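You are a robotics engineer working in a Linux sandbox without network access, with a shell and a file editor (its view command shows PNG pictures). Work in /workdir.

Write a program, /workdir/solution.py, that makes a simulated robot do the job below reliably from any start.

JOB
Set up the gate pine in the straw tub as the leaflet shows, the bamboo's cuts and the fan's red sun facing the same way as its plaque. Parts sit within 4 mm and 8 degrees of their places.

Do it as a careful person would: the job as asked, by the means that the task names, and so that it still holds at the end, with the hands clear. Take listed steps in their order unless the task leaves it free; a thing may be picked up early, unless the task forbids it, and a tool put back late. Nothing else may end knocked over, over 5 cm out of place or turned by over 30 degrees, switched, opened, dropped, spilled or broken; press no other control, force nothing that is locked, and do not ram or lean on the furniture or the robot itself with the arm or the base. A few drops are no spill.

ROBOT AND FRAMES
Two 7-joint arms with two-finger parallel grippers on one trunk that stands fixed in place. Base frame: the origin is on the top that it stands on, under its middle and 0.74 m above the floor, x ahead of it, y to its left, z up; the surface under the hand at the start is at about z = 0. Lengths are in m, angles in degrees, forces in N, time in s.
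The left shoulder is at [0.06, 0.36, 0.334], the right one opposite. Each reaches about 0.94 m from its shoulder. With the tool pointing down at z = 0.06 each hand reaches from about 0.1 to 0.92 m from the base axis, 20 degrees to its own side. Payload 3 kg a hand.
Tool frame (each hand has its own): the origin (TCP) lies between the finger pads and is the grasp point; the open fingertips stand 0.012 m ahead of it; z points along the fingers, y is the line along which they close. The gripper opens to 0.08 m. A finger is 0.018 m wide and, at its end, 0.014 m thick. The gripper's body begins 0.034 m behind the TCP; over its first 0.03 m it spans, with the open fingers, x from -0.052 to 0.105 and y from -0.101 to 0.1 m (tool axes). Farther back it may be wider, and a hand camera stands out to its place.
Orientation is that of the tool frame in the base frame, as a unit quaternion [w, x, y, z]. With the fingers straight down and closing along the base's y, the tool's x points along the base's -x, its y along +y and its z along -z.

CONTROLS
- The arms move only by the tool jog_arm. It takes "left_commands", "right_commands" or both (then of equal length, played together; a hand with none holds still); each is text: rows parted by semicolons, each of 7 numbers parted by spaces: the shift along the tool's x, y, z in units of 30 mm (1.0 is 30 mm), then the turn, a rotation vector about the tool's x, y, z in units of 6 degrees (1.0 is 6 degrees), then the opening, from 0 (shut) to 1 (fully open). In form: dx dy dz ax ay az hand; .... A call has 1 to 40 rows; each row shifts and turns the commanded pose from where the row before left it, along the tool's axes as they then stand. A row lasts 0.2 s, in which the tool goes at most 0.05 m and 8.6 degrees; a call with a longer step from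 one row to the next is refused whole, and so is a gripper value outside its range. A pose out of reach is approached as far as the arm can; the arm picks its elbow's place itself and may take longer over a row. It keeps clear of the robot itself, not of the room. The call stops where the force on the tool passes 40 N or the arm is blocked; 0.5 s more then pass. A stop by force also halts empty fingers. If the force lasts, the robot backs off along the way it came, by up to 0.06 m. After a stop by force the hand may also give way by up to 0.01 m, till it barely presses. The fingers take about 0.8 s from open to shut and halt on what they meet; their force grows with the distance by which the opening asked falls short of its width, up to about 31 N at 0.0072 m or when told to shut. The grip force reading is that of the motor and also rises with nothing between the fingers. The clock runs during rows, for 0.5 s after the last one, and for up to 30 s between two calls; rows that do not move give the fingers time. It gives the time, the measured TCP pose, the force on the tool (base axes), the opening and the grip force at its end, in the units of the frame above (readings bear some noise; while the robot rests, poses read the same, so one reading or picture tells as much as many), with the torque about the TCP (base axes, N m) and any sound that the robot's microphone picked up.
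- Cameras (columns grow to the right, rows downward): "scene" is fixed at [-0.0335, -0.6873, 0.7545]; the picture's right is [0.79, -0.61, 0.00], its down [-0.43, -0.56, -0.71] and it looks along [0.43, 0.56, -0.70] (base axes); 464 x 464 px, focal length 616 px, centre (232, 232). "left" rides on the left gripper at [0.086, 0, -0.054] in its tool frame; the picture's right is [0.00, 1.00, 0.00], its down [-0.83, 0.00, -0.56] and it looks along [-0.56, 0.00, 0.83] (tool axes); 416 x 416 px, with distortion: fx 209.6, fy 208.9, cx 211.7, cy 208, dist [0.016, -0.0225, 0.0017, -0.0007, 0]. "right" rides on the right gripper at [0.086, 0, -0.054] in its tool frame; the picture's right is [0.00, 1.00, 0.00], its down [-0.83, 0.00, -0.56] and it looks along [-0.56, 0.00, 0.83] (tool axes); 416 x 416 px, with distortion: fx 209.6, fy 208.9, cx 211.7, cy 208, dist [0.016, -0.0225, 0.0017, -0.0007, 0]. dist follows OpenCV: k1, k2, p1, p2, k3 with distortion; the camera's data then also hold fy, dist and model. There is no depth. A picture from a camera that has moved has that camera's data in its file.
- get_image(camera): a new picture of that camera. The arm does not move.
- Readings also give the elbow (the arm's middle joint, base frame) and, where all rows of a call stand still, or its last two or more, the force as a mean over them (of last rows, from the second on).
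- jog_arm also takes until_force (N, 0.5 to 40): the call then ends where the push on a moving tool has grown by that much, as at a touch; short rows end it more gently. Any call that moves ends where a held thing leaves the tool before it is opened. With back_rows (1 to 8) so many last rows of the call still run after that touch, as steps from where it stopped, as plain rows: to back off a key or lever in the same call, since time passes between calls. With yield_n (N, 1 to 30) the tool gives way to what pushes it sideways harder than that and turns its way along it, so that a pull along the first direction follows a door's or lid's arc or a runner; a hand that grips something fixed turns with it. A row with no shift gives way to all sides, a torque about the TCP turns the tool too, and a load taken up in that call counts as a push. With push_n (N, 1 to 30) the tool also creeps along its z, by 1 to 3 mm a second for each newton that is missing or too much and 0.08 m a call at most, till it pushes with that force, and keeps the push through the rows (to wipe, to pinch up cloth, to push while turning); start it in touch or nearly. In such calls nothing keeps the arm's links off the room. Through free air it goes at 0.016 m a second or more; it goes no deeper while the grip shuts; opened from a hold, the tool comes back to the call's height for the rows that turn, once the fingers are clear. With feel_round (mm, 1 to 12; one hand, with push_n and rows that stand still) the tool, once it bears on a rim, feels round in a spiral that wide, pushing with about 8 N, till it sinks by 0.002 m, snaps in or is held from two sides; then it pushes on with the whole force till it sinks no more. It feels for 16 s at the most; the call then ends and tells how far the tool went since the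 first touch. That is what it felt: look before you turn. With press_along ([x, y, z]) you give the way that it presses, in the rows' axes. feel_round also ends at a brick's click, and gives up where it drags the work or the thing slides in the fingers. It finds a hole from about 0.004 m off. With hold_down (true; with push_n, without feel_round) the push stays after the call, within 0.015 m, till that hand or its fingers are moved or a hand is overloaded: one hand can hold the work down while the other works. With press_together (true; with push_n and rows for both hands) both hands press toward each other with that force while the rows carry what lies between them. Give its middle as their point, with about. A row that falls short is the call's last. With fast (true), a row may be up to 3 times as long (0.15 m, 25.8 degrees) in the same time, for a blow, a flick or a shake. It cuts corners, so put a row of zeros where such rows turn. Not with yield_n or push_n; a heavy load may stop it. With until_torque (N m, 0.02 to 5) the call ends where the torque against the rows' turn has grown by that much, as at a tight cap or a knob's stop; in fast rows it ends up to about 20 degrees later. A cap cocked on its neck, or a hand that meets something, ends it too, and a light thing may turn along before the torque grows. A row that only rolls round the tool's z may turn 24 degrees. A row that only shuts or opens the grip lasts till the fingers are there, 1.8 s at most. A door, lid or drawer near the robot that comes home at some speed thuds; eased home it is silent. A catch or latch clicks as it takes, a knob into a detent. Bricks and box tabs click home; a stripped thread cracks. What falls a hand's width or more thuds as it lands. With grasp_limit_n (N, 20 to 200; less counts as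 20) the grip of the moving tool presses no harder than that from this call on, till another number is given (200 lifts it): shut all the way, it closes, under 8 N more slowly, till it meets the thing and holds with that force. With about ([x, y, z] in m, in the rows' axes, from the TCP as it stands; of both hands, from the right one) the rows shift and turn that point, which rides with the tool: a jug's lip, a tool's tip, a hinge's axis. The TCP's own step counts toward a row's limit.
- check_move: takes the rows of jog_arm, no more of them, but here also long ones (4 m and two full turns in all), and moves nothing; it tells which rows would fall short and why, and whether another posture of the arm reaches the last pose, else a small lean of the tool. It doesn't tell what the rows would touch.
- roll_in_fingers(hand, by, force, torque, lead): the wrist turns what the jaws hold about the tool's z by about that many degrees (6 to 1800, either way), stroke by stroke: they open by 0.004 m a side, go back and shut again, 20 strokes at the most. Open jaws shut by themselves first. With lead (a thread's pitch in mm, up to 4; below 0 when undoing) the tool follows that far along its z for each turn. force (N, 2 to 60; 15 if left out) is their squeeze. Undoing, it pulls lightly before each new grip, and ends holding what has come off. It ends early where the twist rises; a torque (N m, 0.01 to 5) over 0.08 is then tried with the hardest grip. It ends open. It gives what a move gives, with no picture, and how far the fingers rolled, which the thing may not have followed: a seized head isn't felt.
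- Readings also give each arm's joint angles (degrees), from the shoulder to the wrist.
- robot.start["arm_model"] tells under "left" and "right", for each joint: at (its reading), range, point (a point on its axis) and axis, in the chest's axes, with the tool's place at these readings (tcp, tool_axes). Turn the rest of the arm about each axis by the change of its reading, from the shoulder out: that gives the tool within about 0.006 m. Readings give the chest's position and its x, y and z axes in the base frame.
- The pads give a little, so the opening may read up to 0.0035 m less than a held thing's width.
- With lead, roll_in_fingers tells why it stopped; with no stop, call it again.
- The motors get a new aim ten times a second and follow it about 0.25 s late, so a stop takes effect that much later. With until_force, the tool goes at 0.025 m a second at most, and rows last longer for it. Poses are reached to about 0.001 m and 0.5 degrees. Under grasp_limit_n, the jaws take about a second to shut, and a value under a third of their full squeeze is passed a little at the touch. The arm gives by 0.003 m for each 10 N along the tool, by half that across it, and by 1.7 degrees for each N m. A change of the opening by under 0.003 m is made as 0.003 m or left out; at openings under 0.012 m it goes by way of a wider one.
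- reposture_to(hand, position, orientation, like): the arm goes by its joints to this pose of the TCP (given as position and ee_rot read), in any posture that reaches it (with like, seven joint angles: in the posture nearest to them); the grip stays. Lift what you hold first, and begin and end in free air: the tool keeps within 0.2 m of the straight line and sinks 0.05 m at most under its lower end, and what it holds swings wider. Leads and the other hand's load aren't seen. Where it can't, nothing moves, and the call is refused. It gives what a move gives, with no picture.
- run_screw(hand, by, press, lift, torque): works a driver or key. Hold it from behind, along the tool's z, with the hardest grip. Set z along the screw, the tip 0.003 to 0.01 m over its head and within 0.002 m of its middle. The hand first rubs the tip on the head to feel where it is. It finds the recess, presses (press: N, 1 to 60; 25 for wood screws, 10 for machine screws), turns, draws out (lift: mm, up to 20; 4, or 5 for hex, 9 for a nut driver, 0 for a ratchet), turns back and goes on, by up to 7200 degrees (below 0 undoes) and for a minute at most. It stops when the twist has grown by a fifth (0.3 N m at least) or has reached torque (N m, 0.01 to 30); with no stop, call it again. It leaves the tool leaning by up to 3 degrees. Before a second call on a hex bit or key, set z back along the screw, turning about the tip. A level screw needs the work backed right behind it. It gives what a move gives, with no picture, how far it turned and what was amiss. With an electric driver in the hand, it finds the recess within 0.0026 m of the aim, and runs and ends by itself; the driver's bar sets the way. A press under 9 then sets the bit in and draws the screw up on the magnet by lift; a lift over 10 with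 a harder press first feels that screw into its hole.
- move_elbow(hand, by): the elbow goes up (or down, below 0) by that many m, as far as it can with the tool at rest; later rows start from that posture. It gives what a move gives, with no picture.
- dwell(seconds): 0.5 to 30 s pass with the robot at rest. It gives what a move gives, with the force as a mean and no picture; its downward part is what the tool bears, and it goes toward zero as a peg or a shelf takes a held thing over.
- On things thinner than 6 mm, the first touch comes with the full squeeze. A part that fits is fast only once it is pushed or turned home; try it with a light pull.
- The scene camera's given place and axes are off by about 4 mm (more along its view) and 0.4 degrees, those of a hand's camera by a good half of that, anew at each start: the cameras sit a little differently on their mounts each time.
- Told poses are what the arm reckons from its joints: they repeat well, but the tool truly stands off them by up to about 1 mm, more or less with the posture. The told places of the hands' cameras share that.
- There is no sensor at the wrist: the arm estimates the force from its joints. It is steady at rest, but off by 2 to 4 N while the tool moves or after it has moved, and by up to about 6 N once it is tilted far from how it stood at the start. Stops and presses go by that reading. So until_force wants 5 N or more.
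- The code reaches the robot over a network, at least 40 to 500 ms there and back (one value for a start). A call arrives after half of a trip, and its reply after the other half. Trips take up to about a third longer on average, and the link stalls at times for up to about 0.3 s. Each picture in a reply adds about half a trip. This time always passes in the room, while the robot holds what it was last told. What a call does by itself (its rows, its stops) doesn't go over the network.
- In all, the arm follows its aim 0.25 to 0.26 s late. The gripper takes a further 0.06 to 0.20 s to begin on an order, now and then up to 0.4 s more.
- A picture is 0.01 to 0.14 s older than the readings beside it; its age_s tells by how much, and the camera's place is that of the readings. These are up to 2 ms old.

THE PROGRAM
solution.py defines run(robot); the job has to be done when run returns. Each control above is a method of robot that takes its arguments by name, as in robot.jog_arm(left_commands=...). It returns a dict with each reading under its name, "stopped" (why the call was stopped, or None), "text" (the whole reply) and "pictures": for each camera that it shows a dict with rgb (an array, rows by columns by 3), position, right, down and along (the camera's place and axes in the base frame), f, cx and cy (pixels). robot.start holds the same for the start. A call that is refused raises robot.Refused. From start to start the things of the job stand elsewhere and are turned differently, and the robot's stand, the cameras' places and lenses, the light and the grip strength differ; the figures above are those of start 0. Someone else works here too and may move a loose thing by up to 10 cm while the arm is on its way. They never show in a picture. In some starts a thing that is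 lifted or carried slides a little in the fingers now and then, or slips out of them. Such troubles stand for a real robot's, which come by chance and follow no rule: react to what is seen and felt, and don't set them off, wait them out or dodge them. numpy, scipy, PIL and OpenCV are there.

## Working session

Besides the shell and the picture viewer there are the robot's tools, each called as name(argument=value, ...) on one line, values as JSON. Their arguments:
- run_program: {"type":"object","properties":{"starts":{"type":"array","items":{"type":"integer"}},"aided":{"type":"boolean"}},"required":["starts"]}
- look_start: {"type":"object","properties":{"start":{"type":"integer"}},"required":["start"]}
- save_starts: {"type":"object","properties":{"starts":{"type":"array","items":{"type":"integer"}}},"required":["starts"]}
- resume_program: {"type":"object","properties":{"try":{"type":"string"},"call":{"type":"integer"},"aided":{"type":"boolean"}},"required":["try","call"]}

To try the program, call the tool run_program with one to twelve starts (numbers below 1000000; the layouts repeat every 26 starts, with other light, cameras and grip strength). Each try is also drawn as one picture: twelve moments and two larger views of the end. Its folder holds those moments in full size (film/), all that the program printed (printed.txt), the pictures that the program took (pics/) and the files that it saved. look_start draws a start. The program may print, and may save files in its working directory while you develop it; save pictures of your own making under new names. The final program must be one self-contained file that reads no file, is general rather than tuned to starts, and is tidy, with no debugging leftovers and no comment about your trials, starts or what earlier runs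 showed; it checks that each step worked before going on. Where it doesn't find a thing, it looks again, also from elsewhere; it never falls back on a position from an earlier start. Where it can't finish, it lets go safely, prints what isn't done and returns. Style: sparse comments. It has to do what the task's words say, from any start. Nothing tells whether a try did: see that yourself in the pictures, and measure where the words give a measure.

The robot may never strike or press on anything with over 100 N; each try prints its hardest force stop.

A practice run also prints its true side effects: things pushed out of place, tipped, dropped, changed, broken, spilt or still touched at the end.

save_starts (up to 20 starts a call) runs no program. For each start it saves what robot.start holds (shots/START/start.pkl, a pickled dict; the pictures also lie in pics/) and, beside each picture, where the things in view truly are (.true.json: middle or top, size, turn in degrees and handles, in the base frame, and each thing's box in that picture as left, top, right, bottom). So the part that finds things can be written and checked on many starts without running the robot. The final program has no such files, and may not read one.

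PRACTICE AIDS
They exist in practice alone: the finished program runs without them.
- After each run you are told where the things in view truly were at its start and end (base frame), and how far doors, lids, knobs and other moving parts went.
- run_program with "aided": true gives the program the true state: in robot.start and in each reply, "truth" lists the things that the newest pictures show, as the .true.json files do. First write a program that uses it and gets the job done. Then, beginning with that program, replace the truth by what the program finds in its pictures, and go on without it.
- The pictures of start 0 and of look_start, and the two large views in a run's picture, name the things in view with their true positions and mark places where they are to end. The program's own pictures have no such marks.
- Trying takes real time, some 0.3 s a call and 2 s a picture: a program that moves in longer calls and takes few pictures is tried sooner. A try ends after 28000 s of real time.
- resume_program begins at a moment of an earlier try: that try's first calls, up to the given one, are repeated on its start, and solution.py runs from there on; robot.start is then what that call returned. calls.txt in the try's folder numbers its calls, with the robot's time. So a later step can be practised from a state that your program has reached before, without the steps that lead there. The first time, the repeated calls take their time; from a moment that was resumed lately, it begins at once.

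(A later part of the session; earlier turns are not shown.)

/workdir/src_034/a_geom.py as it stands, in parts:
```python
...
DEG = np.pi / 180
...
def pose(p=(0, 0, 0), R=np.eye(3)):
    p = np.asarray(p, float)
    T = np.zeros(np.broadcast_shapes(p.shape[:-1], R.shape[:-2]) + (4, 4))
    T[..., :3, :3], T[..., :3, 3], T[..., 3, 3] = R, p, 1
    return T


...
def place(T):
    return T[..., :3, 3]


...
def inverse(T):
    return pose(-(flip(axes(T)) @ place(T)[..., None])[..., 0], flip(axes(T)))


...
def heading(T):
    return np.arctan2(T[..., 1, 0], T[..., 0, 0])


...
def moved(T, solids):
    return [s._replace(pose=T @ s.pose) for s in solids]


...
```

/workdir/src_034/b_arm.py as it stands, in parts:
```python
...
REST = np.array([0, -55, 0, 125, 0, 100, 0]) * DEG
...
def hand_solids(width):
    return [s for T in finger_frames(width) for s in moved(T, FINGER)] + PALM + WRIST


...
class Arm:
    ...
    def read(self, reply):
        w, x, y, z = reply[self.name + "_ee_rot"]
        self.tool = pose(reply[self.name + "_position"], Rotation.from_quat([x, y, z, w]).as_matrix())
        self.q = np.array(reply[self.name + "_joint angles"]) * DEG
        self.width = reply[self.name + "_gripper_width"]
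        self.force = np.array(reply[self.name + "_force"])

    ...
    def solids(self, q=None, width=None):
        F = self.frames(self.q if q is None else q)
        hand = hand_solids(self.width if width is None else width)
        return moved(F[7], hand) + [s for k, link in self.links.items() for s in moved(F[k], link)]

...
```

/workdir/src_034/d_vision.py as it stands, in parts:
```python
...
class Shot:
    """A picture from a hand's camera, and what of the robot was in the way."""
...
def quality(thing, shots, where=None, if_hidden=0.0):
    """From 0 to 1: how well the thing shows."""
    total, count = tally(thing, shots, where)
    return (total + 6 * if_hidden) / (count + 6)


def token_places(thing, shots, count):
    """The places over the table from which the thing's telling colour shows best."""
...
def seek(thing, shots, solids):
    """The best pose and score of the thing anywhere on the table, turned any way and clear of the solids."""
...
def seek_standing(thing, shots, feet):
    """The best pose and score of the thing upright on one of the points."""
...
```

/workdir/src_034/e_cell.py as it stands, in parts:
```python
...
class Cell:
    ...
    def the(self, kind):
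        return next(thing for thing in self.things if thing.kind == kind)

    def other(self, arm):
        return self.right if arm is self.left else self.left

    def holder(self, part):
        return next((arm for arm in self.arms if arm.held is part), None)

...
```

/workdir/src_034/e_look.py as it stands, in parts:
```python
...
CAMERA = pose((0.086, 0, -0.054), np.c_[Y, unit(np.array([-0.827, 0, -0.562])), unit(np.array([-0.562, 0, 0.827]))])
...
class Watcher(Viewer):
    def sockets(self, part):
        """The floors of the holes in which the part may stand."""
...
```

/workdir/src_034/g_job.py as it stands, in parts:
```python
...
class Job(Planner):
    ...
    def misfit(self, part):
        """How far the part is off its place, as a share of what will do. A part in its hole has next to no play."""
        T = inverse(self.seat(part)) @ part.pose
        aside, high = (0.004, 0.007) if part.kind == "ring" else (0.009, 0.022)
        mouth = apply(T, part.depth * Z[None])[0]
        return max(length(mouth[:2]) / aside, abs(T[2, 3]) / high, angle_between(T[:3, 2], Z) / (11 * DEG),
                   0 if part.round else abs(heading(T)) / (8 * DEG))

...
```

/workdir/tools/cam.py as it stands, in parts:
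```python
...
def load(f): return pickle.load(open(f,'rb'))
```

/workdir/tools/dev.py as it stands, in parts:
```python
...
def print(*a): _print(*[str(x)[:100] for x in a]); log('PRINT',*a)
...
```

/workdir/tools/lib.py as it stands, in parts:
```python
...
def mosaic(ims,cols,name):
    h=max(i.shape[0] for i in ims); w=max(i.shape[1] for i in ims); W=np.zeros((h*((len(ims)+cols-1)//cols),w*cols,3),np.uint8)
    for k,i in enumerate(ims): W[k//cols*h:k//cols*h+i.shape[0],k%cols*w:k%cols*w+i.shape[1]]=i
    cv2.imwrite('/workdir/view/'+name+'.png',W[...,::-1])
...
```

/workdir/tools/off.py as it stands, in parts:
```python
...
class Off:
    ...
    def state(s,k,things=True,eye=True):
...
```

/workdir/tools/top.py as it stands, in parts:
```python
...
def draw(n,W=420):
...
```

```bash
cd /workdir; cat src/e_cell.py; ls runs/034_start411; cat runs/034_start411/printed.txt
```

```text
# ---------------------------------------------------------------- moving

class Cell:
    """The robot, what it knows of the table, and safe moves among those things."""

    def __init__(self, robot):
        self.robot = robot
        self.left, self.right = self.arms = [Arm(name, robot.start) for name in ("left", "right")]
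        self.things = [Thing(kind) for kind in KINDS]
        self.tub = self.the("tub")
        scene = robot.start["pictures"]["scene"]["position"]
        self.fixed = [TABLE, rod(scene - 0.03 * Z, scene + 0.08 * Z, 0.05)] + POST
        self.body = POST + self.left.base + self.right.base
        self.unseen = UNSEEN

    def the(self, kind):
        return next(thing for thing in self.things if thing.kind == kind)

    def other(self, arm):
        return self.right if arm is self.left else self.left

    def holder(self, part):
        return next((arm for arm in self.arms if arm.held is part), None)

    def surroundings(self, skip=()):
        return self.fixed + self.unseen + [s for thing in self.things if thing not in skip for s in thing.solids()]

    def obstacles(self, arm, skip=(), partner=None):
        """What the arm must keep clear of, the table first, with the other arm as it stands or in a given posture."""
        other = self.other(arm)
        body = other.solids() + other.reserved if partner is None else other.solids(partner, OPEN)
        return self.surroundings([*skip, arm.held]) + other.guard + body

    def carried(self, arm):
        """The balls of the hand and of what it holds."""
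        held = moved(inverse(arm.grip), arm.held.shape) if arm.held else []
        return balls_of(hand_solids(arm.width) + held)

    def note(self, reply):
        for arm in self.arms:
            arm.read(reply)
            if arm.held:
                arm.held.pose = arm.tool @ inverse(arm.grip)
        for arm in self.arms:
            if arm.held and arm.width < EMPTY:
                part, arm.held = arm.held, None
                part.lost = True
                part.settle(np.inf)
                raise Trouble(f"the {part.kind} slipped out of the {arm.name} hand")
        return reply["stopped"]

    def play(self, arm, rows, **options):
        text = ";".join(" ".join(f"{v:.4f}" for v in [*row, arm.opening]) for row in rows)
        try:
            return self.note(self.robot.jog_arm(**{arm.name + "_commands": text}, **options))
        except self.robot.Refused as refusal:
            raise Trouble(f"the {arm.name} arm refused a move: {refusal}")

    def jog(self, arm, tools, step=0.015, turn=4 * DEG, **options):
        """Straight moves through the tool poses; gives the reason if the arm was stopped."""
        rows, last = [], arm.tool
        for goal in tools:
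            for T in between(last, goal, step, turn):
                D = inverse(last) @ T
                rows.append([*place(D) / 0.03, *to_vector(axes(D)) / (6 * DEG)])
                last = T
        for k in range(0, len(rows), 40):
            stopped = self.play(arm, rows[k:k + 40], **options)
            if stopped:
                return stopped
        return None

    def glide(self, arm, tools, **options):
        """A jog that has to get there."""
        stopped = self.jog(arm, tools, **options)
        if length(place(arm.tool) - place(tools[-1])) > 0.004:
            arm.failed.append(arm.q)
            raise Trouble(f"the {arm.name} arm did not get through: {stopped or 'out of reach'}")

    def set_fingers(self, arm, width):
        arm.opening = float(np.clip(width / OPEN, 0, 1))
        self.play(arm, np.zeros((2, 6)))

    def hop(self, arm, q, splits=3):
        T = arm.frames(q)[7]
        x, y, z, w = Rotation.from_matrix(axes(T)).as_quat().tolist()
        try:
            reply = self.robot.reposture_to(hand=arm.name, position=place(T).tolist(),
                                            orientation=[w, x, y, z], like=(q / DEG).tolist())
        except self.robot.Refused as refusal:
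            if not splits:
                raise Blocked(f"the {arm.name} arm refused a move: {refusal}")
            self.hop(arm, (arm.q + q) / 2, splits - 1)
            return self.hop(arm, q, splits - 1)
        stopped = self.note(reply)
        if stopped or length(place(arm.tool) - place(T)) > 0.01:
            raise Bump(f"the {arm.name} arm was stopped on its way: {stopped}")

    def hops(self, arm, start, goal):
        """Splits a joint move until the tool stays near the straight line in each piece."""
        t = np.linspace(0, 1, 15)[:, None]
        p = place(arm.frames(start + t * (goal - start))[7])
        stray, sink = length(p - (p[0] + t * (p[-1] - p[0]))).max(), min(p[0, 2], p[-1, 2]) - p[:, 2].min()
        if stray < 0.12 and sink < 0.025 and abs(goal - start).max() < 170 * DEG:
            return [goal]
        middle = (start + goal) / 2
        return self.hops(arm, start, middle) + self.hops(arm, middle, goal)

    def straight_out(self, arm, q, balls, solids):
        """A short straight move from the posture to where there is more room: its tool pose and posture."""
        T, room = arm.frames(q)[7], arm.room(q[None], balls, solids)[0]
        if room > 0.04:
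            return None, q
        ways = unit(np.array([Z, -T[:3, 2], Z - T[:3, 2], 0.5 * Z + X, 0.5 * Z - X, 0.5 * Z + Y, 0.5 * Z - Y]))
        tools = shifted(T, np.arange(0.01, 0.101, 0.01)[:, None, None] * ways)
        path, good = arm.follow(np.tile(q, (len(ways), 1)), tools, each=True)
        rooms = np.where(good, arm.room(path, balls, solids), -1)
        clear = np.minimum.accumulate(rooms) > room - 0.002
        gain = np.where(clear, np.minimum(rooms, 0.042) - 0.05 * length(place(tools) - place(T)), -1)
        best = np.unravel_index(gain.argmax(), gain.shape)
        return (tools[best], path[best]) if gain[best] > room + 0.004 else (None, q)

    def follow_path(self, arm, goal, balls, solids):
        """Whether the arm got to the posture by a clear path; it halts if it takes another posture than planned."""
        path = joint_path(arm, arm.q, goal, balls, solids, 0.03) or joint_path(arm, arm.q, goal, balls, solids, 0.014)
        if path is None:
            raise Blocked(f"no clear way for the {arm.name} arm")
        corners = [q for a, b in zip([arm.q] + path, path) for q in self.hops(arm, a, b)]
        for q in corners:
            arm.trail.append(arm.q)
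            self.hop(arm, q)
            if q is not corners[-1] and joint_distance(arm.q, q) > 0.2:
                return False
        return True

    def travel(self, arm, goal):
        """To a posture: straight out of any narrow place, by the joints through free air, and straight in."""
        if joint_distance(arm.q, goal) < 0.01:
            return
        balls, solids = self.carried(arm), self.obstacles(arm)
        out = self.straight_out(arm, arm.q, balls, solids)[0]
        into, end = self.straight_out(arm, goal, balls, solids)
        if out is not None:
            self.jog(arm, [out])
        with arm.trying(goal):
            if not any(self.follow_path(arm, end, balls, solids) for _ in range(4)):
                raise Blocked(f"the {arm.name} arm keeps leaving its path")
        if into is not None:
            self.glide(arm, [arm.frames(goal)[7]])

    def rest(self, *arms):
        for arm in arms:
            if joint_distance(arm.q, REST) > 0.15:
                try:
                    self.travel(arm, REST)
                except Blocked:
                    self.travel(self.other(arm), REST)
                    self.travel(arm, REST)
            if not arm.held and arm.opening < 1:
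                self.set_fingers(arm, OPEN)

    def nearest_posture(self, arm, tools, cost=0.0, margin=0.03, like=None):
        """Of the postures with room to spare at these tool poses, the one that is cheapest to go to, and its price."""
        solids, balls = self.obstacles(arm), self.carried(arm)
        keep = np.flatnonzero(gap(tools, balls, solids) > margin)
        q, index = arm.postures(tools[keep], (14 if len(keep) > 20 else 5) * DEG)
        price = np.broadcast_to(cost, len(tools))[keep[index]] + arm.price(q)
        price += 0.7 * joint_distance(q, arm.q if like is None else like)
        order = np.argsort(price)
        for k in range(0, min(len(order), 3000), 150):
            some = order[k:k + 150]
            good = np.flatnonzero(arm.room(q[some], balls, solids) > margin * 0.8)
            if len(good):
                return q[some[good[0]]], price[some[good[0]]]
        return None, np.inf


calls.txt
film
film.png
pics
printed.txt
solution.py
the medium pole slipped out of the right hand
the right arm did not get through: stopped in row 4 (right hand): the force on the tool changed by as much as was asked; the commanded pose now lies on the row's line, as far along as the tool got
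the right arm has no way down with the medium pole
the right arm did not get through: stopped in row 4 (right hand): the force on the tool changed by as much as was asked; the commanded pose now lies on the row's line, as far along as the tool got
the right arm did not get through: stopped in row 4 (right hand): the force on the tool changed by as much as was asked; the commanded pose now lies on the row's line, as far along as the tool got
the right arm did not get through: out of reach
the right arm did not get through: stopped in row 4 (right hand): the force on the tool changed by as much as was asked; the commanded pose now lies on the row's line, as far along as the tool got
the right arm did not get through: stopped in row 4 (right hand): the force on the tool changed by as much as was asked; the commanded pose now lies on the row's line, as far along as the tool got
the right arm did not get through: out of reach
the right arm did not get through: stopped in row 4 (right hand): the force on the tool changed by as much as was asked; the commanded pose now lies on the row's line, as far along as the tool got
the right arm did not get through: out of reach
the right arm did not get through: stopped in row 3 (right hand): the force on the tool changed by as much as was asked; the commanded pose now lies on the row's line, as far along as the tool got
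the right arm did not get through: stopped in row 14 (right hand): the arm was blocked (forearm on something outside); the commanded pose is now the measured one
the right arm did not get through: stopped in row 4 (right hand): the force on the tool changed by as much as was asked; the commanded pose now lies on the row's line, as far along as the tool got
Not done: medium pole, short pole, left pine, right pine, fan, cabbage, berry, ring
```

```bash
cd /workdir; sed -n 100,180p runs/034_start411/calls.txt | cut -c1-170; ls runs/034_start411/pics | grep png | tr '\n' ' '; cat tools/lib.py; cat tools/off.py
```

```text
100 265.4 s get_image
101 266.7 s jog_arm
102 270.8 s reposture_to
103 271.5 s jog_arm
104 271.6 s get_image
105 277.3 s jog_arm
106 279.6 s reposture_to
107 282.1 s reposture_to
108 283.2 s jog_arm
109 283.3 s get_image
110 287.2 s jog_arm
111 288.4 s jog_arm
112 289.8 s jog_arm
113 291.1 s jog_arm
114 293.3 s reposture_to
115 295.5 s reposture_to
116 297.3 s jog_arm
117 299.2 s reposture_to
118 299.2 s get_image
119 302.6 s reposture_to
120 303.8 s jog_arm
121 303.8 s get_image
122 305.4 s jog_arm
123 307.6 s reposture_to
124 309.7 s reposture_to
125 309.9 s get_image
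126 312.8 s reposture_to
127 315.5 s reposture_to
128 315.5 s get_image
129 319.9 s reposture_to
130 321.8 s reposture_to
131 321.8 s get_image
132 325.2 s reposture_to
133 325.2 s get_image
134 327.5 s reposture_to
135 329.6 s reposture_to
136 329.6 s get_image
137 332.6 s reposture_to
138 335.3 s reposture_to
139 335.4 s get_image
140 339.8 s reposture_to
141 353.6 s reposture_to
142 354.3 s jog_arm
143 354.4 s get_image
144 355.5 s jog_arm
145 358.5 s reposture_to
146 360.6 s reposture_to
147 362.1 s reposture_to
148 363.0 s jog_arm
149 363.1 s get_image
150 366.7 s jog_arm
151 368.7 s reposture_to
152 370.3 s reposture_to
153 372.1 s reposture_to
154 373.5 s jog_arm
155 373.6 s get_image
156 378.8 s jog_arm
157 380.8 s reposture_to
158 383.1 s reposture_to
159 387.6 s reposture_to
160 388.5 s jog_arm
161 388.6 s get_image
162 394.6 s jog_arm
163 396.0 s reposture_to
164 397.2 s reposture_to
165 397.2 s get_image
166 408.2 s jog_arm
167 411.7 s reposture_to
168 411.8 s get_image
169 416.1 s jog_arm
170 418.0 s jog_arm
171 420.1 s jog_arm
172 420.2 s get_image
173 422.2 s jog_arm
174 426.1 s reposture_to
175 428.3 s reposture_to
176 430.4 s reposture_to
177 431.9 s reposture_to
178 432.8 s jog_arm
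179 432.9 s get_image
180 435.6 s reposture_to
000_left.png 000_right.png 000_scene.png 008_left.png 011_left.png 015_left.png 019_left.png 023_right.png 026_right.png 030_right.png 034_right.png 040_left.png 042_left.png 045_left.png 050_right.png 052_right.png 055_right.png 058_left.png 062_left.png 066_left.png 069_left.png 074_left.png 079_right.png 082_left.png 087_right.png 093_right.png 095_right.png 111_right.png 117_right.png 124_right.png 129_right.png 134_right.png 144_left.png 148_left.png 152_left.png 155_left.png 159_right.png 161_right.png 164_right.png 167_right.png 172_right.png 179_right.png 185_right.png 192_right.png 196_right.png 200_right.png 204_left.png 212_right.png 215_left.png 218_left.png 221_left.png 227_right.png 229_left.png 232_left.png 235_left.png 236_right.png 244_right.png 246_left.png 249_right.png 254_right.png 259_left.png 260_right.png 269_left.png 273_right.png 275_left.png 277_left.png 279_left.png 284_right.png 287_left.png 289_left.png 291_left.png 295_right.png 300_left.png 304_left.png 307_left.png 308_right.png 316_right.png 318_left.png 320_right.png 322_right.png 327_left.png 328_right.png 336_left.png 342_right.png 345_left.png 348_left.png 352_left.png 355_right.png 357_left.png 359_left.png 367_left.png 371_left.png 374_left.png 376_left.png 380_left.png 384_right.png 387_left.png 389_left.png 391_left.png 393_right.png 395_left.png 397_left.png 400_left.png 401_right.png 410_right.png 412_left.png 414_right.png 416_right.png 419_left.png 420_right.png 429_left.png 436_right.png 438_left.png 442_left.png 446_left.png 450_right.png 452_left.png 457_left.png 461_left.png 466_left.png 470_right.png 472_left.png 476_left.png 481_left.png 491_left.png 493_left.png 496_left.png 499_left.png 501_left.png 504_right.png 507_left.png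 511_left.png 514_left.png 519_right.png 522_left.png 527_left.png 533_left.png 537_right.png 539_left.png 542_left.png 545_left.png 546_right.png 553_right.png 566_left.png 569_left.png 573_left.png 576_left.png 580_left.png 586_right.png 595_left.png 599_left.png 605_left.png 609_left.png 614_left.png 619_right.png 623_left.png 625_right.png 627_right.png 629_right.png 631_left.png 633_right.png 636_right.png 640_left.png 641_right.png 648_left.png 654_right.png 656_left.png 658_left.png import pickle,glob,sys,time,os
for _f in ['src/a_geom.py','src/b_arm.py','src/c_things.py','tools/truth.py']+(['src/d_vision.py'] if os.path.exists('/workdir/src/d_vision.py') else []): exec(compile(open('/workdir/'+_f).read(),_f,'exec'))
class Any:
    def __init__(s,*a): pass
class U(pickle.Unpickler):
    def find_class(s,m,n):
        try: return super().find_class(m,n)
        except Exception: return Any
def load(f):
    d=U(open(f,'rb')).load()
    for e in d.get('log',[]):
        if e['pic']['rgb'].ndim<3: e['pic']['rgb']=cv2.imdecode(e['pic']['rgb'],1)
    return d
def mosaic(ims,cols,name):
    h=max(i.shape[0] for i in ims); w=max(i.shape[1] for i in ims); W=np.zeros((h*((len(ims)+cols-1)//cols),w*cols,3),np.uint8)
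    for k,i in enumerate(ims): W[k//cols*h:k//cols*h+i.shape[0],k%cols*w:k%cols*w+i.shape[1]]=i
    cv2.imwrite('/workdir/view/'+name+'.png',W[...,::-1])
def shots_of(d,pick=lambda e:True,arms=None,things=()):
    arms=arms or {n:Arm(n,d['start']) for n in('left','right')}
    for n,a in arms.items(): a.gain=grey_gain(next(e for e in d['log'] if e['arm']==n)['pic']['rgb'])
    out=[]
    for k,e in enumerate(d['log']):
        if not pick(e): continue
        for n,a in arms.items():
            if isinstance(e['q'],dict): a.q,a.tool,a.width=e['q'][n],e['tool'][n] if isinstance(e['tool'],dict) else a.frames(e['q'][n])[7],e['width'][n] if isinstance(e['width'],dict) else .08
            elif n==e['arm']: a.q,a.tool,a.width=e['q'],e['tool'],e['width']
            else: a.q=REST
        a=arms[e['arm']]; o=arms['left' if a.name=='right' else 'right']
        s=Shot(e['pic'],a,a.solids()+a.base+o.base+o.solids()+POST,things); s.e=e; s.k=k; out.append(s)
    return out,arms
def draw(shot,items,scale=2,crop=None,edges=False):
    im=cv2.resize(np.clip(255*(shot.rgb/255)**.7,0,255).astype(np.uint8),None,fx=scale,fy=scale,interpolation=cv2.INTER_CUBIC); c=[]
    for t,T,col in items:
        shot.look_for(t); p,o,v=shot.outline(t.marks,T); u,w=shot.pixels(p); c.append(np.c_[u,w])
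        for a,b in zip(u[v],w[v]): cv2.circle(im,(int((a+.5)*scale*16-8),int((b+.5)*scale*16-8)),16,col,-1,cv2.LINE_AA,4)
    if crop:
        c=np.clip(c[0],0,416); m=(c.min(0)+c.max(0))/2*scale; h=max(np.ptp(c,axis=0).max()*scale*1.25,60); M=np.array([[crop/h,0,crop/2-m[0]*crop/h],[0,crop/h,crop/2-m[1]*crop/h]]); im=cv2.warpAffine(im,M,(crop,crop),flags=cv2.INTER_AREA)
    return im
def resid(t,s,reach=2):
    c,r,pl,w=find_edges(t,s,reach); seen=apply(inverse(s.camera)@t.pose,c); return c,((seen*pl).sum(-1)+r)*1000,w
DATA=[f for f in sorted(glob.glob('/workdir/runs/01[24]*/data.pkl'))+sorted(glob.glob('/workdir/runs/009*/data.pkl')) if f.split('/')[-2] not in('009_start50','009_start51')]
def tip(t): return apply(t.pose,np.array([0*Z,t.token]))
def setup(d):
    things=[]; S,arms=shots_of(d,things=things); C=[s for s in S if s.e['tag'] in('cal','tub')]
    tub=Thing('tub',[true_pose(x)[1] for x in C[-1].e['truth'] if x['name']=='straw tub'][0]); adjust([tub],C,(8,4,2,2),list(arms.values())); return S,things,tub
# exec it: offline replay helpers for runs logged by dev.py
exec(open('/workdir/tools/lib.py').read())
for _f in('e_cell','e_look','f_grasp','g_job'): exec(compile(open(f'/workdir/src/{_f}.py').read(),_f,'exec'))
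class Off:
    def __init__(s,run):
        s.dir=glob.glob(f'/workdir/runs/*{run}')[-1]; s.d=load(s.dir+'/data.pkl'); s.start=s.d['start']; s.log=s.d['log']; s.job=Job(s)
        for a in s.job.arms: a.gain=grey_gain(next(e for e in s.log if e['arm']==a.name)['pic']['rgb'])
    def state(s,k,things=True,eye=True):
        e=s.log[k]; j=s.job
        for a in j.arms:
            a.q,a.tool,a.width=e['q'][a.name],e['tool'][a.name],e['width'][a.name]
            if eye: a.eye=e['eye'][a.name]
            if things: a.held=None
        if things:
            for t,x in zip(j.things,e['things']):
                t.pose,t.lost=x[1],x[2]; t.hole=x[4] if len(x)>4 else None
                for a in j.arms:
                    if a.name in x[3]: a.held,a.grip,a.span=t,inverse(t.pose)@a.tool,a.width+PADS
            if not j.tub.lost: j.unseen=[]
        return j
    def shot(s,k):
        e=s.log[k]; j=s.state(k,False,False); a=j.left if e['arm']=='left' else j.right
        sh=Shot(e['pic'],a,j.body+j.left.solids()+j.right.solids(),j.things); sh.k=k; sh.e=e; sh.news=[]; return sh
def true_of(kind,truth): return [true_pose(x)[1] for x in truth if NAMES.get(x['name'])==kind]
```

```bash
cd /workdir; cat > /tmp/m.py <<'E'
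exec(open('/workdir/tools/lib.py').read())
names='124_right 129_right 134_right 144_left 148_left 152_left 155_left 159_right 161_right 164_right 167_right 172_right 179_right 185_right 192_right 196_right'.split()
ims=[]
for n in names:
    im=cv2.imread(f'runs/034_start411/pics/{n}.png')[...,::-1].copy(); cv2.putText(im,n,(5,20),0,.6,(255,255,0),2); ims.append(im)
mosaic(ims,4,'f411')
E
python3 /tmp/m.py; cat runs/034_start411/pics/134_right.json | head -c 1500
```

```text
{"position": [0.3777, 0.2204, 0.321], "right": [-0.4085, -0.9127, 0.0123], "down": [-0.8995, 0.4049, 0.1641], "along": [-0.1548, 0.0559, -0.9864], "f": 209.6, "cx": 211.7, "cy": 208.0, "fy": 208.9, "dist": [0.016, -0.0225, 0.0017, -0.0007, 0], "model": "radial", "age_s": 0.031}
```

View /workdir/view/f411.png

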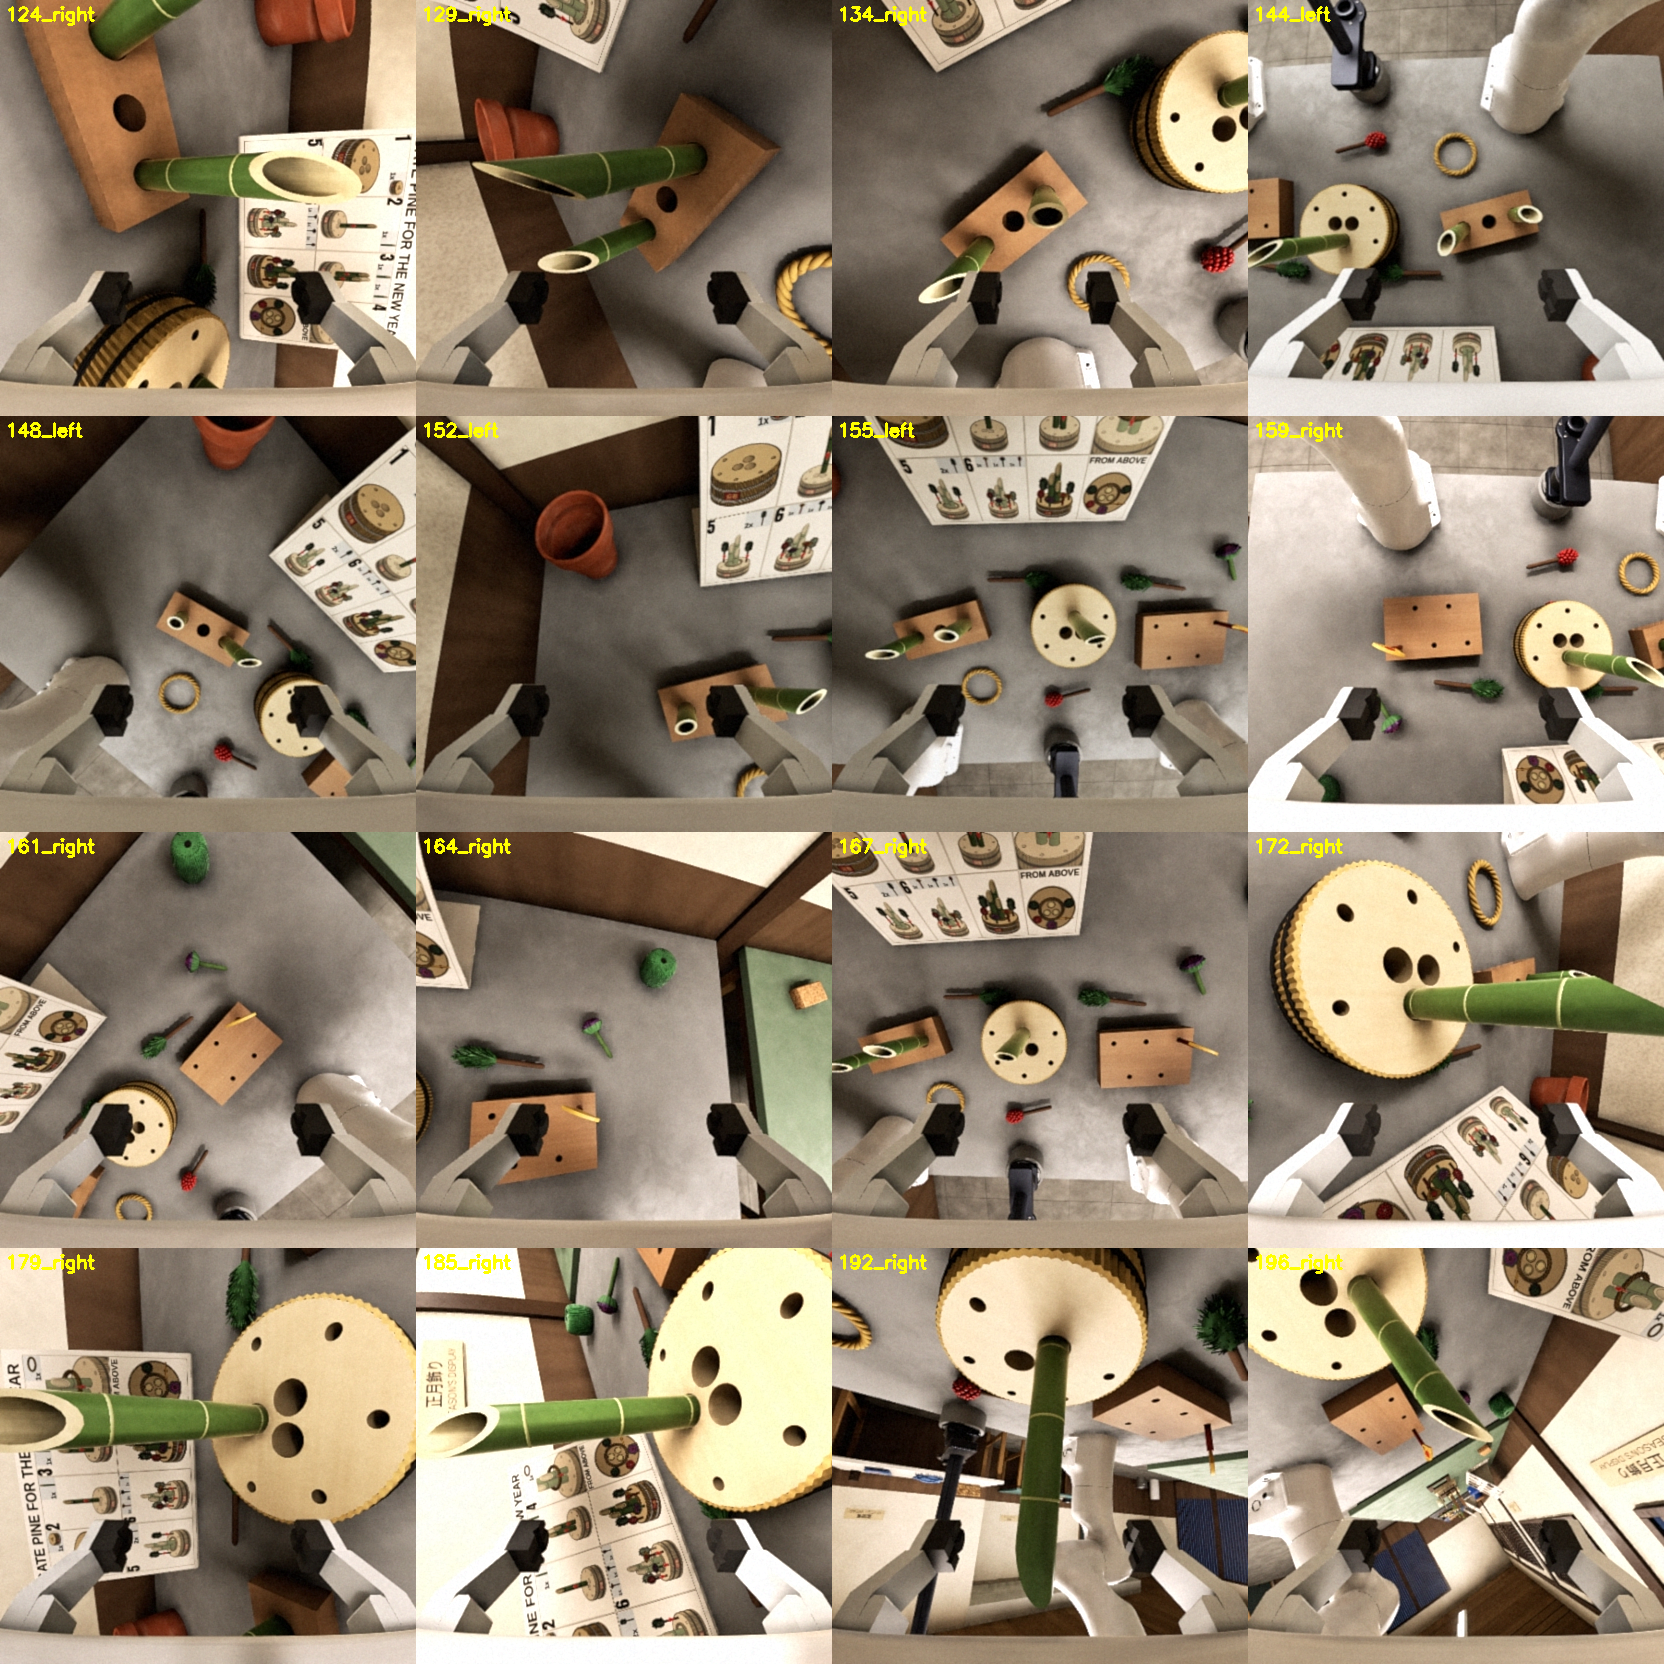

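```bash
cd /workdir; cat src/b_arm.py | sed -n 1,140p; ls shots | head -50 | tr '\n' ' '; ls runs/035_start411; cat tools/truth.py
```

```text
# ---------------------------------------------------------------- the arms

JOINT_OFFSETS = np.array([[0, 0, 0], [0, 0, 0], [0, 0, 0], [0.0825, 0, 0.316],
                          [-0.0825, 0, 0.384], [0, 0, 0], [-0.088, 0, 0]])
WRIST_TO_TCP = 0.207
JOINT_WEIGHTS = np.array([1.0, 1.0, 0.8, 0.8, 0.5, 0.5, 0.3])
REST = np.array([0, -55, 0, 125, 0, 100, 0]) * DEG
OPEN, EMPTY, PADS = 0.08, 0.0008, 0.0015
REAR = -0.14
PALM = [box((-0.024, 0.024), (-0.102, 0.102), (-0.1, -0.033)),
        box((-0.053, -0.02), (-0.018, 0.018), (-0.087, -0.04)),
        rod((0.093, 0, -0.092), (0.093, 0, -0.046), 0.021),
        rod((0.02, 0, -0.098), (0.085, 0, -0.072), 0.012)]
WRIST = [column(0.047, -0.285, -0.09), rod((0, -0.09, -0.125), (0, 0.09, -0.125), 0.032)]
FINGER = [box((-0.009, 0.009), (0, 0.014), (-0.008, 0.012)), rod((0, 0.0115, -0.008), (0, 0.018, -0.04), 0.0115)]
FINGER_BALLS, PALM_BALLS, BODY_BALLS = map(balls_of, (FINGER, PALM, PALM + WRIST))


def finger_frames(width):
    return [spin(turn) @ pose(np.minimum(width, OPEN)[..., None] / 2 * Y) for turn in (0, np.pi)]


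def hand_solids(width):
    return [s for T in finger_frames(width) for s in moved(T, FINGER)] + PALM + WRIST


def hand_balls(width):
    return balls_of(hand_solids(width))


def hand_gap(tools, widths, solids):
    rooms = [gap(tools @ T, FINGER_BALLS, solids) for T in finger_frames(widths)]
    return np.min(rooms + [gap(tools, BODY_BALLS, solids)], axis=0)


class Arm:
    """Kinematics, shape and last known state of one arm."""

    def __init__(self, name, start):
        model = start["arm_model"][name]
        self.name = name
        self.side = side = 1 if name == "right" else -1
        self.shoulder = np.array(start["chest position"]) + model["point"][0]
        self.limits = np.array(model["range"]).T * DEG
        self.links = {
            0: [rod((0, -0.12, 0), (0, 0.12, 0), 0.074)],
            2: [rod((0, 0, 0.03), (0, 0, 0.28), 0.066), rod((0, 0, 0.2), (0.0825, 0, 0.316), 0.064)],
            3: [rod((0, -0.115, 0), (0, 0.115, 0), 0.062), rod((0, 0, 0), (-0.0825, 0, 0.11), 0.064),
                rod((-0.0825, 0, 0.02), (-0.0825, 0, 0.13), 0.06)],
            4: [rod((0, 0, -0.3), (0, 0, -0.17), 0.06), rod((0, side * 0.04, -0.2), (0, side * 0.08, 0), 0.045),
                rod((0, -side * 0.05, 0), (0, side * 0.13, 0), 0.056)],
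            5: [rod((0, 0, 0), (-0.1, 0, 0), 0.052)]}
        self.link_balls = {k: balls_of(solids) for k, solids in self.links.items()}
        foot = pose(self.shoulder * [1, 1, 0])
        self.base = moved(foot, [column(0.072, 0, 0.16), column(0.068, 0.16, 0.34),
                                 box((-0.155, 0.025), (-0.095, 0.095), (0, 0.03)),
                                 box((-0.15, 0), (-0.07, 0.07), (0, 0.12))])
        self.guard = self.base + moved(foot, [column(0.098, 0, 0.14)])  # the robot keeps the hands out of this
        self.held = None
        self.grip, self.span = np.eye(4), 0.0
        self.reserved, self.failed, self.trail = [], [], []
        self.opening = 1.0
        self.eye, self.gain = np.eye(4), None
        self.read(start)

    def read(self, reply):
        w, x, y, z = reply[self.name + "_ee_rot"]
        self.tool = pose(reply[self.name + "_position"], Rotation.from_quat([x, y, z, w]).as_matrix())
        self.q = np.array(reply[self.name + "_joint angles"]) * DEG
        self.width = reply[self.name + "_gripper_width"]
        self.force = np.array(reply[self.name + "_force"])

    def frames(self, q):
        """The seven link frames and the tool's."""
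        T, out = pose(self.shoulder), []
        for k, offset in enumerate(JOINT_OFFSETS):
            T = T @ pose(offset, rot(1, q[..., k]) if k % 2 else rot(2, self.side * q[..., k]))
            out.append(T)
        return out + [T @ pose(WRIST_TO_TCP * Z)]

    def solids(self, q=None, width=None):
        F = self.frames(self.q if q is None else q)
        hand = hand_solids(self.width if width is None else width)
        return moved(F[7], hand) + [s for k, link in self.links.items() for s in moved(F[k], link)]

    def slack(self, q):
        """How far the joints are from their ends and the elbow from being stretched."""
        ends = np.minimum(q - self.limits[0], self.limits[1] - q).min(-1)
        return np.minimum(ends, q[..., 3] - 35 * DEG)

    def postures(self, tools, step=9 * DEG):
        """Postures that reach the tool poses, and for each the index of its pose."""
        last = np.arange(self.limits[0, 6] + 10 * DEG, self.limits[1, 6] - 8 * DEG, step)
        index = np.repeat(np.arange(len(tools)), len(last))
        q7 = np.tile(last, len(tools))
        R6 = axes(tools)[index] @ rot(2, -self.side * q7)
        d = place(tools)[index] - WRIST_TO_TCP * R6[..., 2] - R6 @ JOINT_OFFSETS[6] - self.shoulder
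        upper, fore = JOINT_OFFSETS[3], JOINT_OFFSETS[4]
        with np.errstate(invalid="ignore"):
            cosine = (length(d) ** 2 - upper @ upper - fore @ fore) / (2 * length(upper) * length(fore))
            q4 = np.arccos(cosine) + angle_between(upper, fore)
            d4, d6 = rot(1, -q4) @ upper + fore, np.einsum("nij,ni->nj", R6, d)
            swing = np.arccos(d4[:, 2] / np.hypot(d6[:, 0], d6[:, 2]))
        out = []
        for wrist, shoulder in product((1, -1), (1, -1)):
            q6 = wrap(wrist * swing - np.arctan2(d6[:, 0], d6[:, 2]))
            d5 = np.einsum("nij,nj->ni", rot(1, q6), d6)
            q5 = wrap(np.arctan2(0, d4[:, 0]) - np.arctan2(d5[:, 1], d5[:, 0]))
            R3 = R6 @ rot(1, -q6) @ rot(2, -q5) @ rot(1, -q4)
            q1 = np.arctan2(shoulder * R3[:, 1, 2], shoulder * R3[:, 0, 2])
            q2 = shoulder * np.arccos(np.clip(R3[:, 2, 2], -1, 1))
            q3 = np.arctan2(shoulder * R3[:, 2, 1], -shoulder * R3[:, 2, 0])
            out.append(np.c_[self.side * q1, q2, self.side * q3, q4, self.side * q5, q6, q7])
        q, index = np.vstack(out), np.tile(index, 4)
        good = (self.slack(q) > 5 * DEG) & (abs(q[:, 0]) < 120 * DEG) & (abs(q[:, 2]) < 125 * DEG)
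        return q[good], index[good]

    def jacobian(self, q):
        F = self.frames(q)
        turn = np.stack([T[..., :3, 1] if k % 2 else self.side * T[..., :3, 2] for k, T in enumerate(F[:7])], -2)
        lever = place(F[7])[..., None, :] - np.stack([place(T) for T in F[:7]], -2)
        return F[7], flip(np.concatenate([np.cross(turn, lever), turn], -1))

    def follow(self, q, tools, each=False, slack=3 * DEG):
        """The postures through which the arm jogs along the tool poses, and whether it keeps up."""
        out, good = [], []
        for goal in tools:
            for _ in range(2):
                T, J = self.jacobian(q)
                error = np.concatenate([place(goal) - place(T), to_vector(axes(goal) @ flip(axes(T)))], -1)
                q = q + (flip(J) @ np.linalg.solve(J @ flip(J) + 1e-5 * np.eye(6), error[..., None]))[..., 0]
            good.append((length(error) < 0.006) & (self.slack(q) > slack))
            out.append(q)
        return np.array(out), np.array(good) if each else np.all(good, axis=0)

    def ease(self, q):
        """From 0 to 1: how freely the tool can move on from these postures."""
        J = self.jacobian(q)[1]
        least = np.sqrt(np.maximum(np.linalg.eigvalsh(J @ flip(J))[..., 0], 0))
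        upright = (q[..., 1] + 85 * DEG) / (25 * DEG)
0 1 10 11 12 13 14 15 16 17 18 19 2 20 21 22 23 24 25 3 4 5 6 7 8 9 calls.txt
data.pkl
film
film.png
pics
printed.txt
solution.py
spy.txt
NAMES={'straw tub':'tub','tall bamboo pole':'tall pole','medium bamboo pole':'medium pole','short bamboo pole':'short pole','straw rope ring':'ring','pine sprig':'pine','berry sprig':'berry','ornamental cabbage':'cabbage','gold fan':'fan','leaflet':'leaflet','sprig stand':'sprig stand','pole stand':'pole stand','clay flower pot':'pot','twine ball':'twine'}
def true_pose(t):
    k=NAMES[t['name']]; R=rot(2,t['yaw']*DEG)@rot(0,t['tilt']*DEG); c=np.array(t['centre'],float)
    off={'tub':[0,.003,-.0375],'ring':[0,0,0]}.get(k,[0,0,-t['size'][2]/2])
    return k,pose(c+R@off,R)
def merge_truth(old,new):
    out=list(old)
    for t in new or []:
        if t['name'] not in NAMES: continue
        same=[o for o in out if o['name']==t['name']]
        if t['name']=='pine sprig':
            same=[o for o in same if np.linalg.norm(np.array(o['centre'])-t['centre'])<.03]
        out=[o for o in out if not any(o is s for s in same)]+[t]
    return out
def err_vs(t,truth):
    """centre error (mm), tilt error, yaw error"""
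    best=None
    for x in truth:
        if NAMES.get(x['name'])!=t.kind: continue
        k,T=true_pose(x)
        if t.loose:
            half=0 if k=='ring' else x['size'][2]/2; e=apply(t.pose,half*Z[None])[0]-x['centre']; tl=np.arccos(np.clip(t.pose[2,2],-1,1))/DEG-x['tilt']
            if k=='ring': tl=np.arccos(min(abs(t.pose[2,2]),1))/DEG-min(x['tilt'],180-x['tilt'])
        else: e=place(t.pose)-place(T); tl=0
        yw=0 if t.round or k in('pot','twine') else wrap(heading(t.pose)-x['yaw']*DEG)/DEG
        if 'stand' in k: yw=(yw+90)%180-90
        if best is None or length(e)<length(best[0])/1000: best=(e*1000,tl,yw)
    return best
```

```bash
cd /workdir; cat > tools/r411.py <<'E'
exec(open('/workdir/tools/off.py').read())
import json
o=Off('035_start411')
def at_state():
    for k,e in enumerate(o.log):
        j=o.state(k)
        t=j.the('tall pole')
        if not t.lost and t.hole and not j.holder(t) and j.misfit(t)<.5 and j.the('medium pole').hole: return j,k
j,k0=at_state()
def shot_of(n,run='034_start411'):
    pic=json.load(open(f'/workdir/runs/{run}/pics/{n}.json')); pic['rgb']=cv2.imread(f'/workdir/runs/{run}/pics/{n}.png')[...,::-1].copy()
    a=j.left if 'left' in n else j.right
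    tool=pose(pic['position'],np.c_[pic['right'],pic['down'],pic['along']])@inverse(CAMERA)
    s=Shot(pic,a,j.body+moved(tool,hand_solids(.08))+j.other(a).solids(REST),j.things); s.news=[]; return s
OV='144_left 148_left 152_left 155_left 159_right 161_right 164_right 167_right'.split()
E
cat > /tmp/t.py <<'E'
exec(open('/workdir/tools/r411.py').read())
print(k0)
for t in j.things: print(t.kind,t.lost,None if t.pose is None else (place(t.pose).round(4),round(heading(t.pose)/DEG)))
m=j.the('medium pole'); m.lost=True
S=[shot_of(n) for n in OV]
for t in j.things:
    if not t.lost: print(t.kind,round(quality(t,S),2),end='; ')
print()
for r in range(3):
    a=seek(m,S,[s for t in j.things if not t.lost and t.kind!='corner' for s in t.solids()])
    b=seek_standing(m,S,np.array(j.sockets(m)))
    print(place(a[0]).round(3),a[0][2,2].round(3),a[1],place(b[0]).round(3),b[1])
for p in j.sockets(m):
    b=seek_standing(m,S,p[None]); print(p.round(3),place(b[0]).round(3),b[1],quality(m,S,b[0]))
st=j.the('pole stand'); sp=j.the('short pole')
mosaic([draw(s,[(st,st.pose,(0,255,255)),(sp,sp.pose,(255,0,255)),(m,a[0],(255,0,0))],crop=400) for s in S],4,'r411')
E
python3 /tmp/t.py
```

```text
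26
tub False (array([ 0.3509, -0.0092,  0.    ]), -90)
leaflet False (array([0.6689, 0.0881, 0.    ]), -88)
corner False (array([0.7968, 0.6915, 0.    ]), 0)
sprig stand False (array([ 0.3104, -0.2776, -0.    ]), 94)
pole stand False (array([ 0.3335,  0.2818, -0.    ]), 105)
pot False (array([0.6615, 0.5345, 0.    ]), 140)
twine False (array([ 0.6561, -0.5025, -0.    ]), 130)
tall pole False (array([ 0.3733, -0.0082,  0.0306]), -89)
medium pole False (array([0.3467, 0.229 , 0.0096]), -118)
short pole False (array([0.318 , 0.3374, 0.0101]), -52)
ring False (array([0.1792, 0.21  , 0.0065]), 0)
pine False (array([ 0.4309, -0.276 ,  0.016 ]), -4)
pine False (array([0.4475, 0.1789, 0.0154]), -177)
berry False (array([ 0.1752, -0.0678,  0.0189]), 16)
cabbage False (array([ 0.4508, -0.4051,  0.0053]), -58)
fan False (array([ 0.3546, -0.3471,  0.0094]), 69)
tub 0.71; leaflet 0.92; corner 0.84; sprig stand 0.82; pole stand 0.69; pot 0.67; twine 0.65; tall pole 0.43; short pole 0.46; ring 0.91; pine 0.85; pine 0.73; berry 0.87; cabbage 0.31; fan 0.41; Traceback (most recent call last):
  File "/tmp/t.py", line 12, in <module>
    print(place(a[0]).round(3),a[0][2,2].round(3),a[1],place(b[0]).round(3),b[1])
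          ~~~~~^^^^^^
  File "src/a_geom.py", line 64, in place
    return T[..., :3, 3]
           ~^^^^^^^^^^^^
TypeError: 'NoneType' object is not subscriptable
```

View /workdir/view/r411.png

```text
The path /workdir/view/r411.png does not exist. Please provide a valid path.
```

```bash
cd /workdir; cat > /tmp/t.py <<'E'
exec(open('/workdir/tools/r411.py').read())
m=j.the('medium pole'); m.lost=True
S=[shot_of(n) for n in OV]
print(np.round(token_places(m,S,5),3))
for r in range(3):
    a=seek(m,S,[s for t in j.things if not t.lost and t.kind!='corner' for s in t.solids()])
    b=seek_standing(m,S,np.array(j.sockets(m)))
    print(a[0] is not None and (place(a[0]).round(3),a[0][2,2].round(3)),a[1],place(b[0]).round(3),b[1])
for p in j.sockets(m):
    b=seek_standing(m,S,p[None]); print(p.round(3),place(b[0]).round(3),b[1],quality(m,S,b[0]))
st=j.the('pole stand'); sp=j.the('short pole')
mosaic([draw(s,[(m,m.pose,(255,0,0)),(st,st.pose,(0,255,255)),(sp,sp.pose,(255,0,255))],crop=400) for s in S],4,'r411')
E
python3 /tmp/t.py
```

```text
[[ 0.35   0.221  0.102]
 [ 0.609  0.039  0.078]
 [ 0.476 -0.388  0.018]
 [ 0.616 -0.101  0.078]
 [ 0.35   0.214  0.042]]
False 0.0 [ 0.372 -0.01   0.029] 24.80056745316698
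False 0.0 [ 0.372 -0.011  0.032] 22.90167214787794
(array([0.648, 0.132, 0.162]), np.float64(-0.663)) 0.016443396169052882 [ 0.372 -0.01   0.029] 24.37839963439209
[0.319 0.335 0.008] [0.317 0.334 0.003] -4.339802998490472 0.2638265891153304
[0.333 0.282 0.008] [0.337 0.282 0.008] -45.977000480979505 0.1266114512287763
[0.348 0.229 0.008] [0.351 0.227 0.008] 43.79091876269831 0.4445325411283053
[ 0.373 -0.009  0.03 ] [ 0.372 -0.009  0.029] 24.183498252088423 0.5808482028470181
[0.34  0.008 0.03 ] [0.344 0.006 0.029] -11.864976336643617 0.23680491261668019
[ 0.34  -0.026  0.03 ] [ 0.345 -0.026  0.029] -11.442561576599369 0.20592746828577202
```

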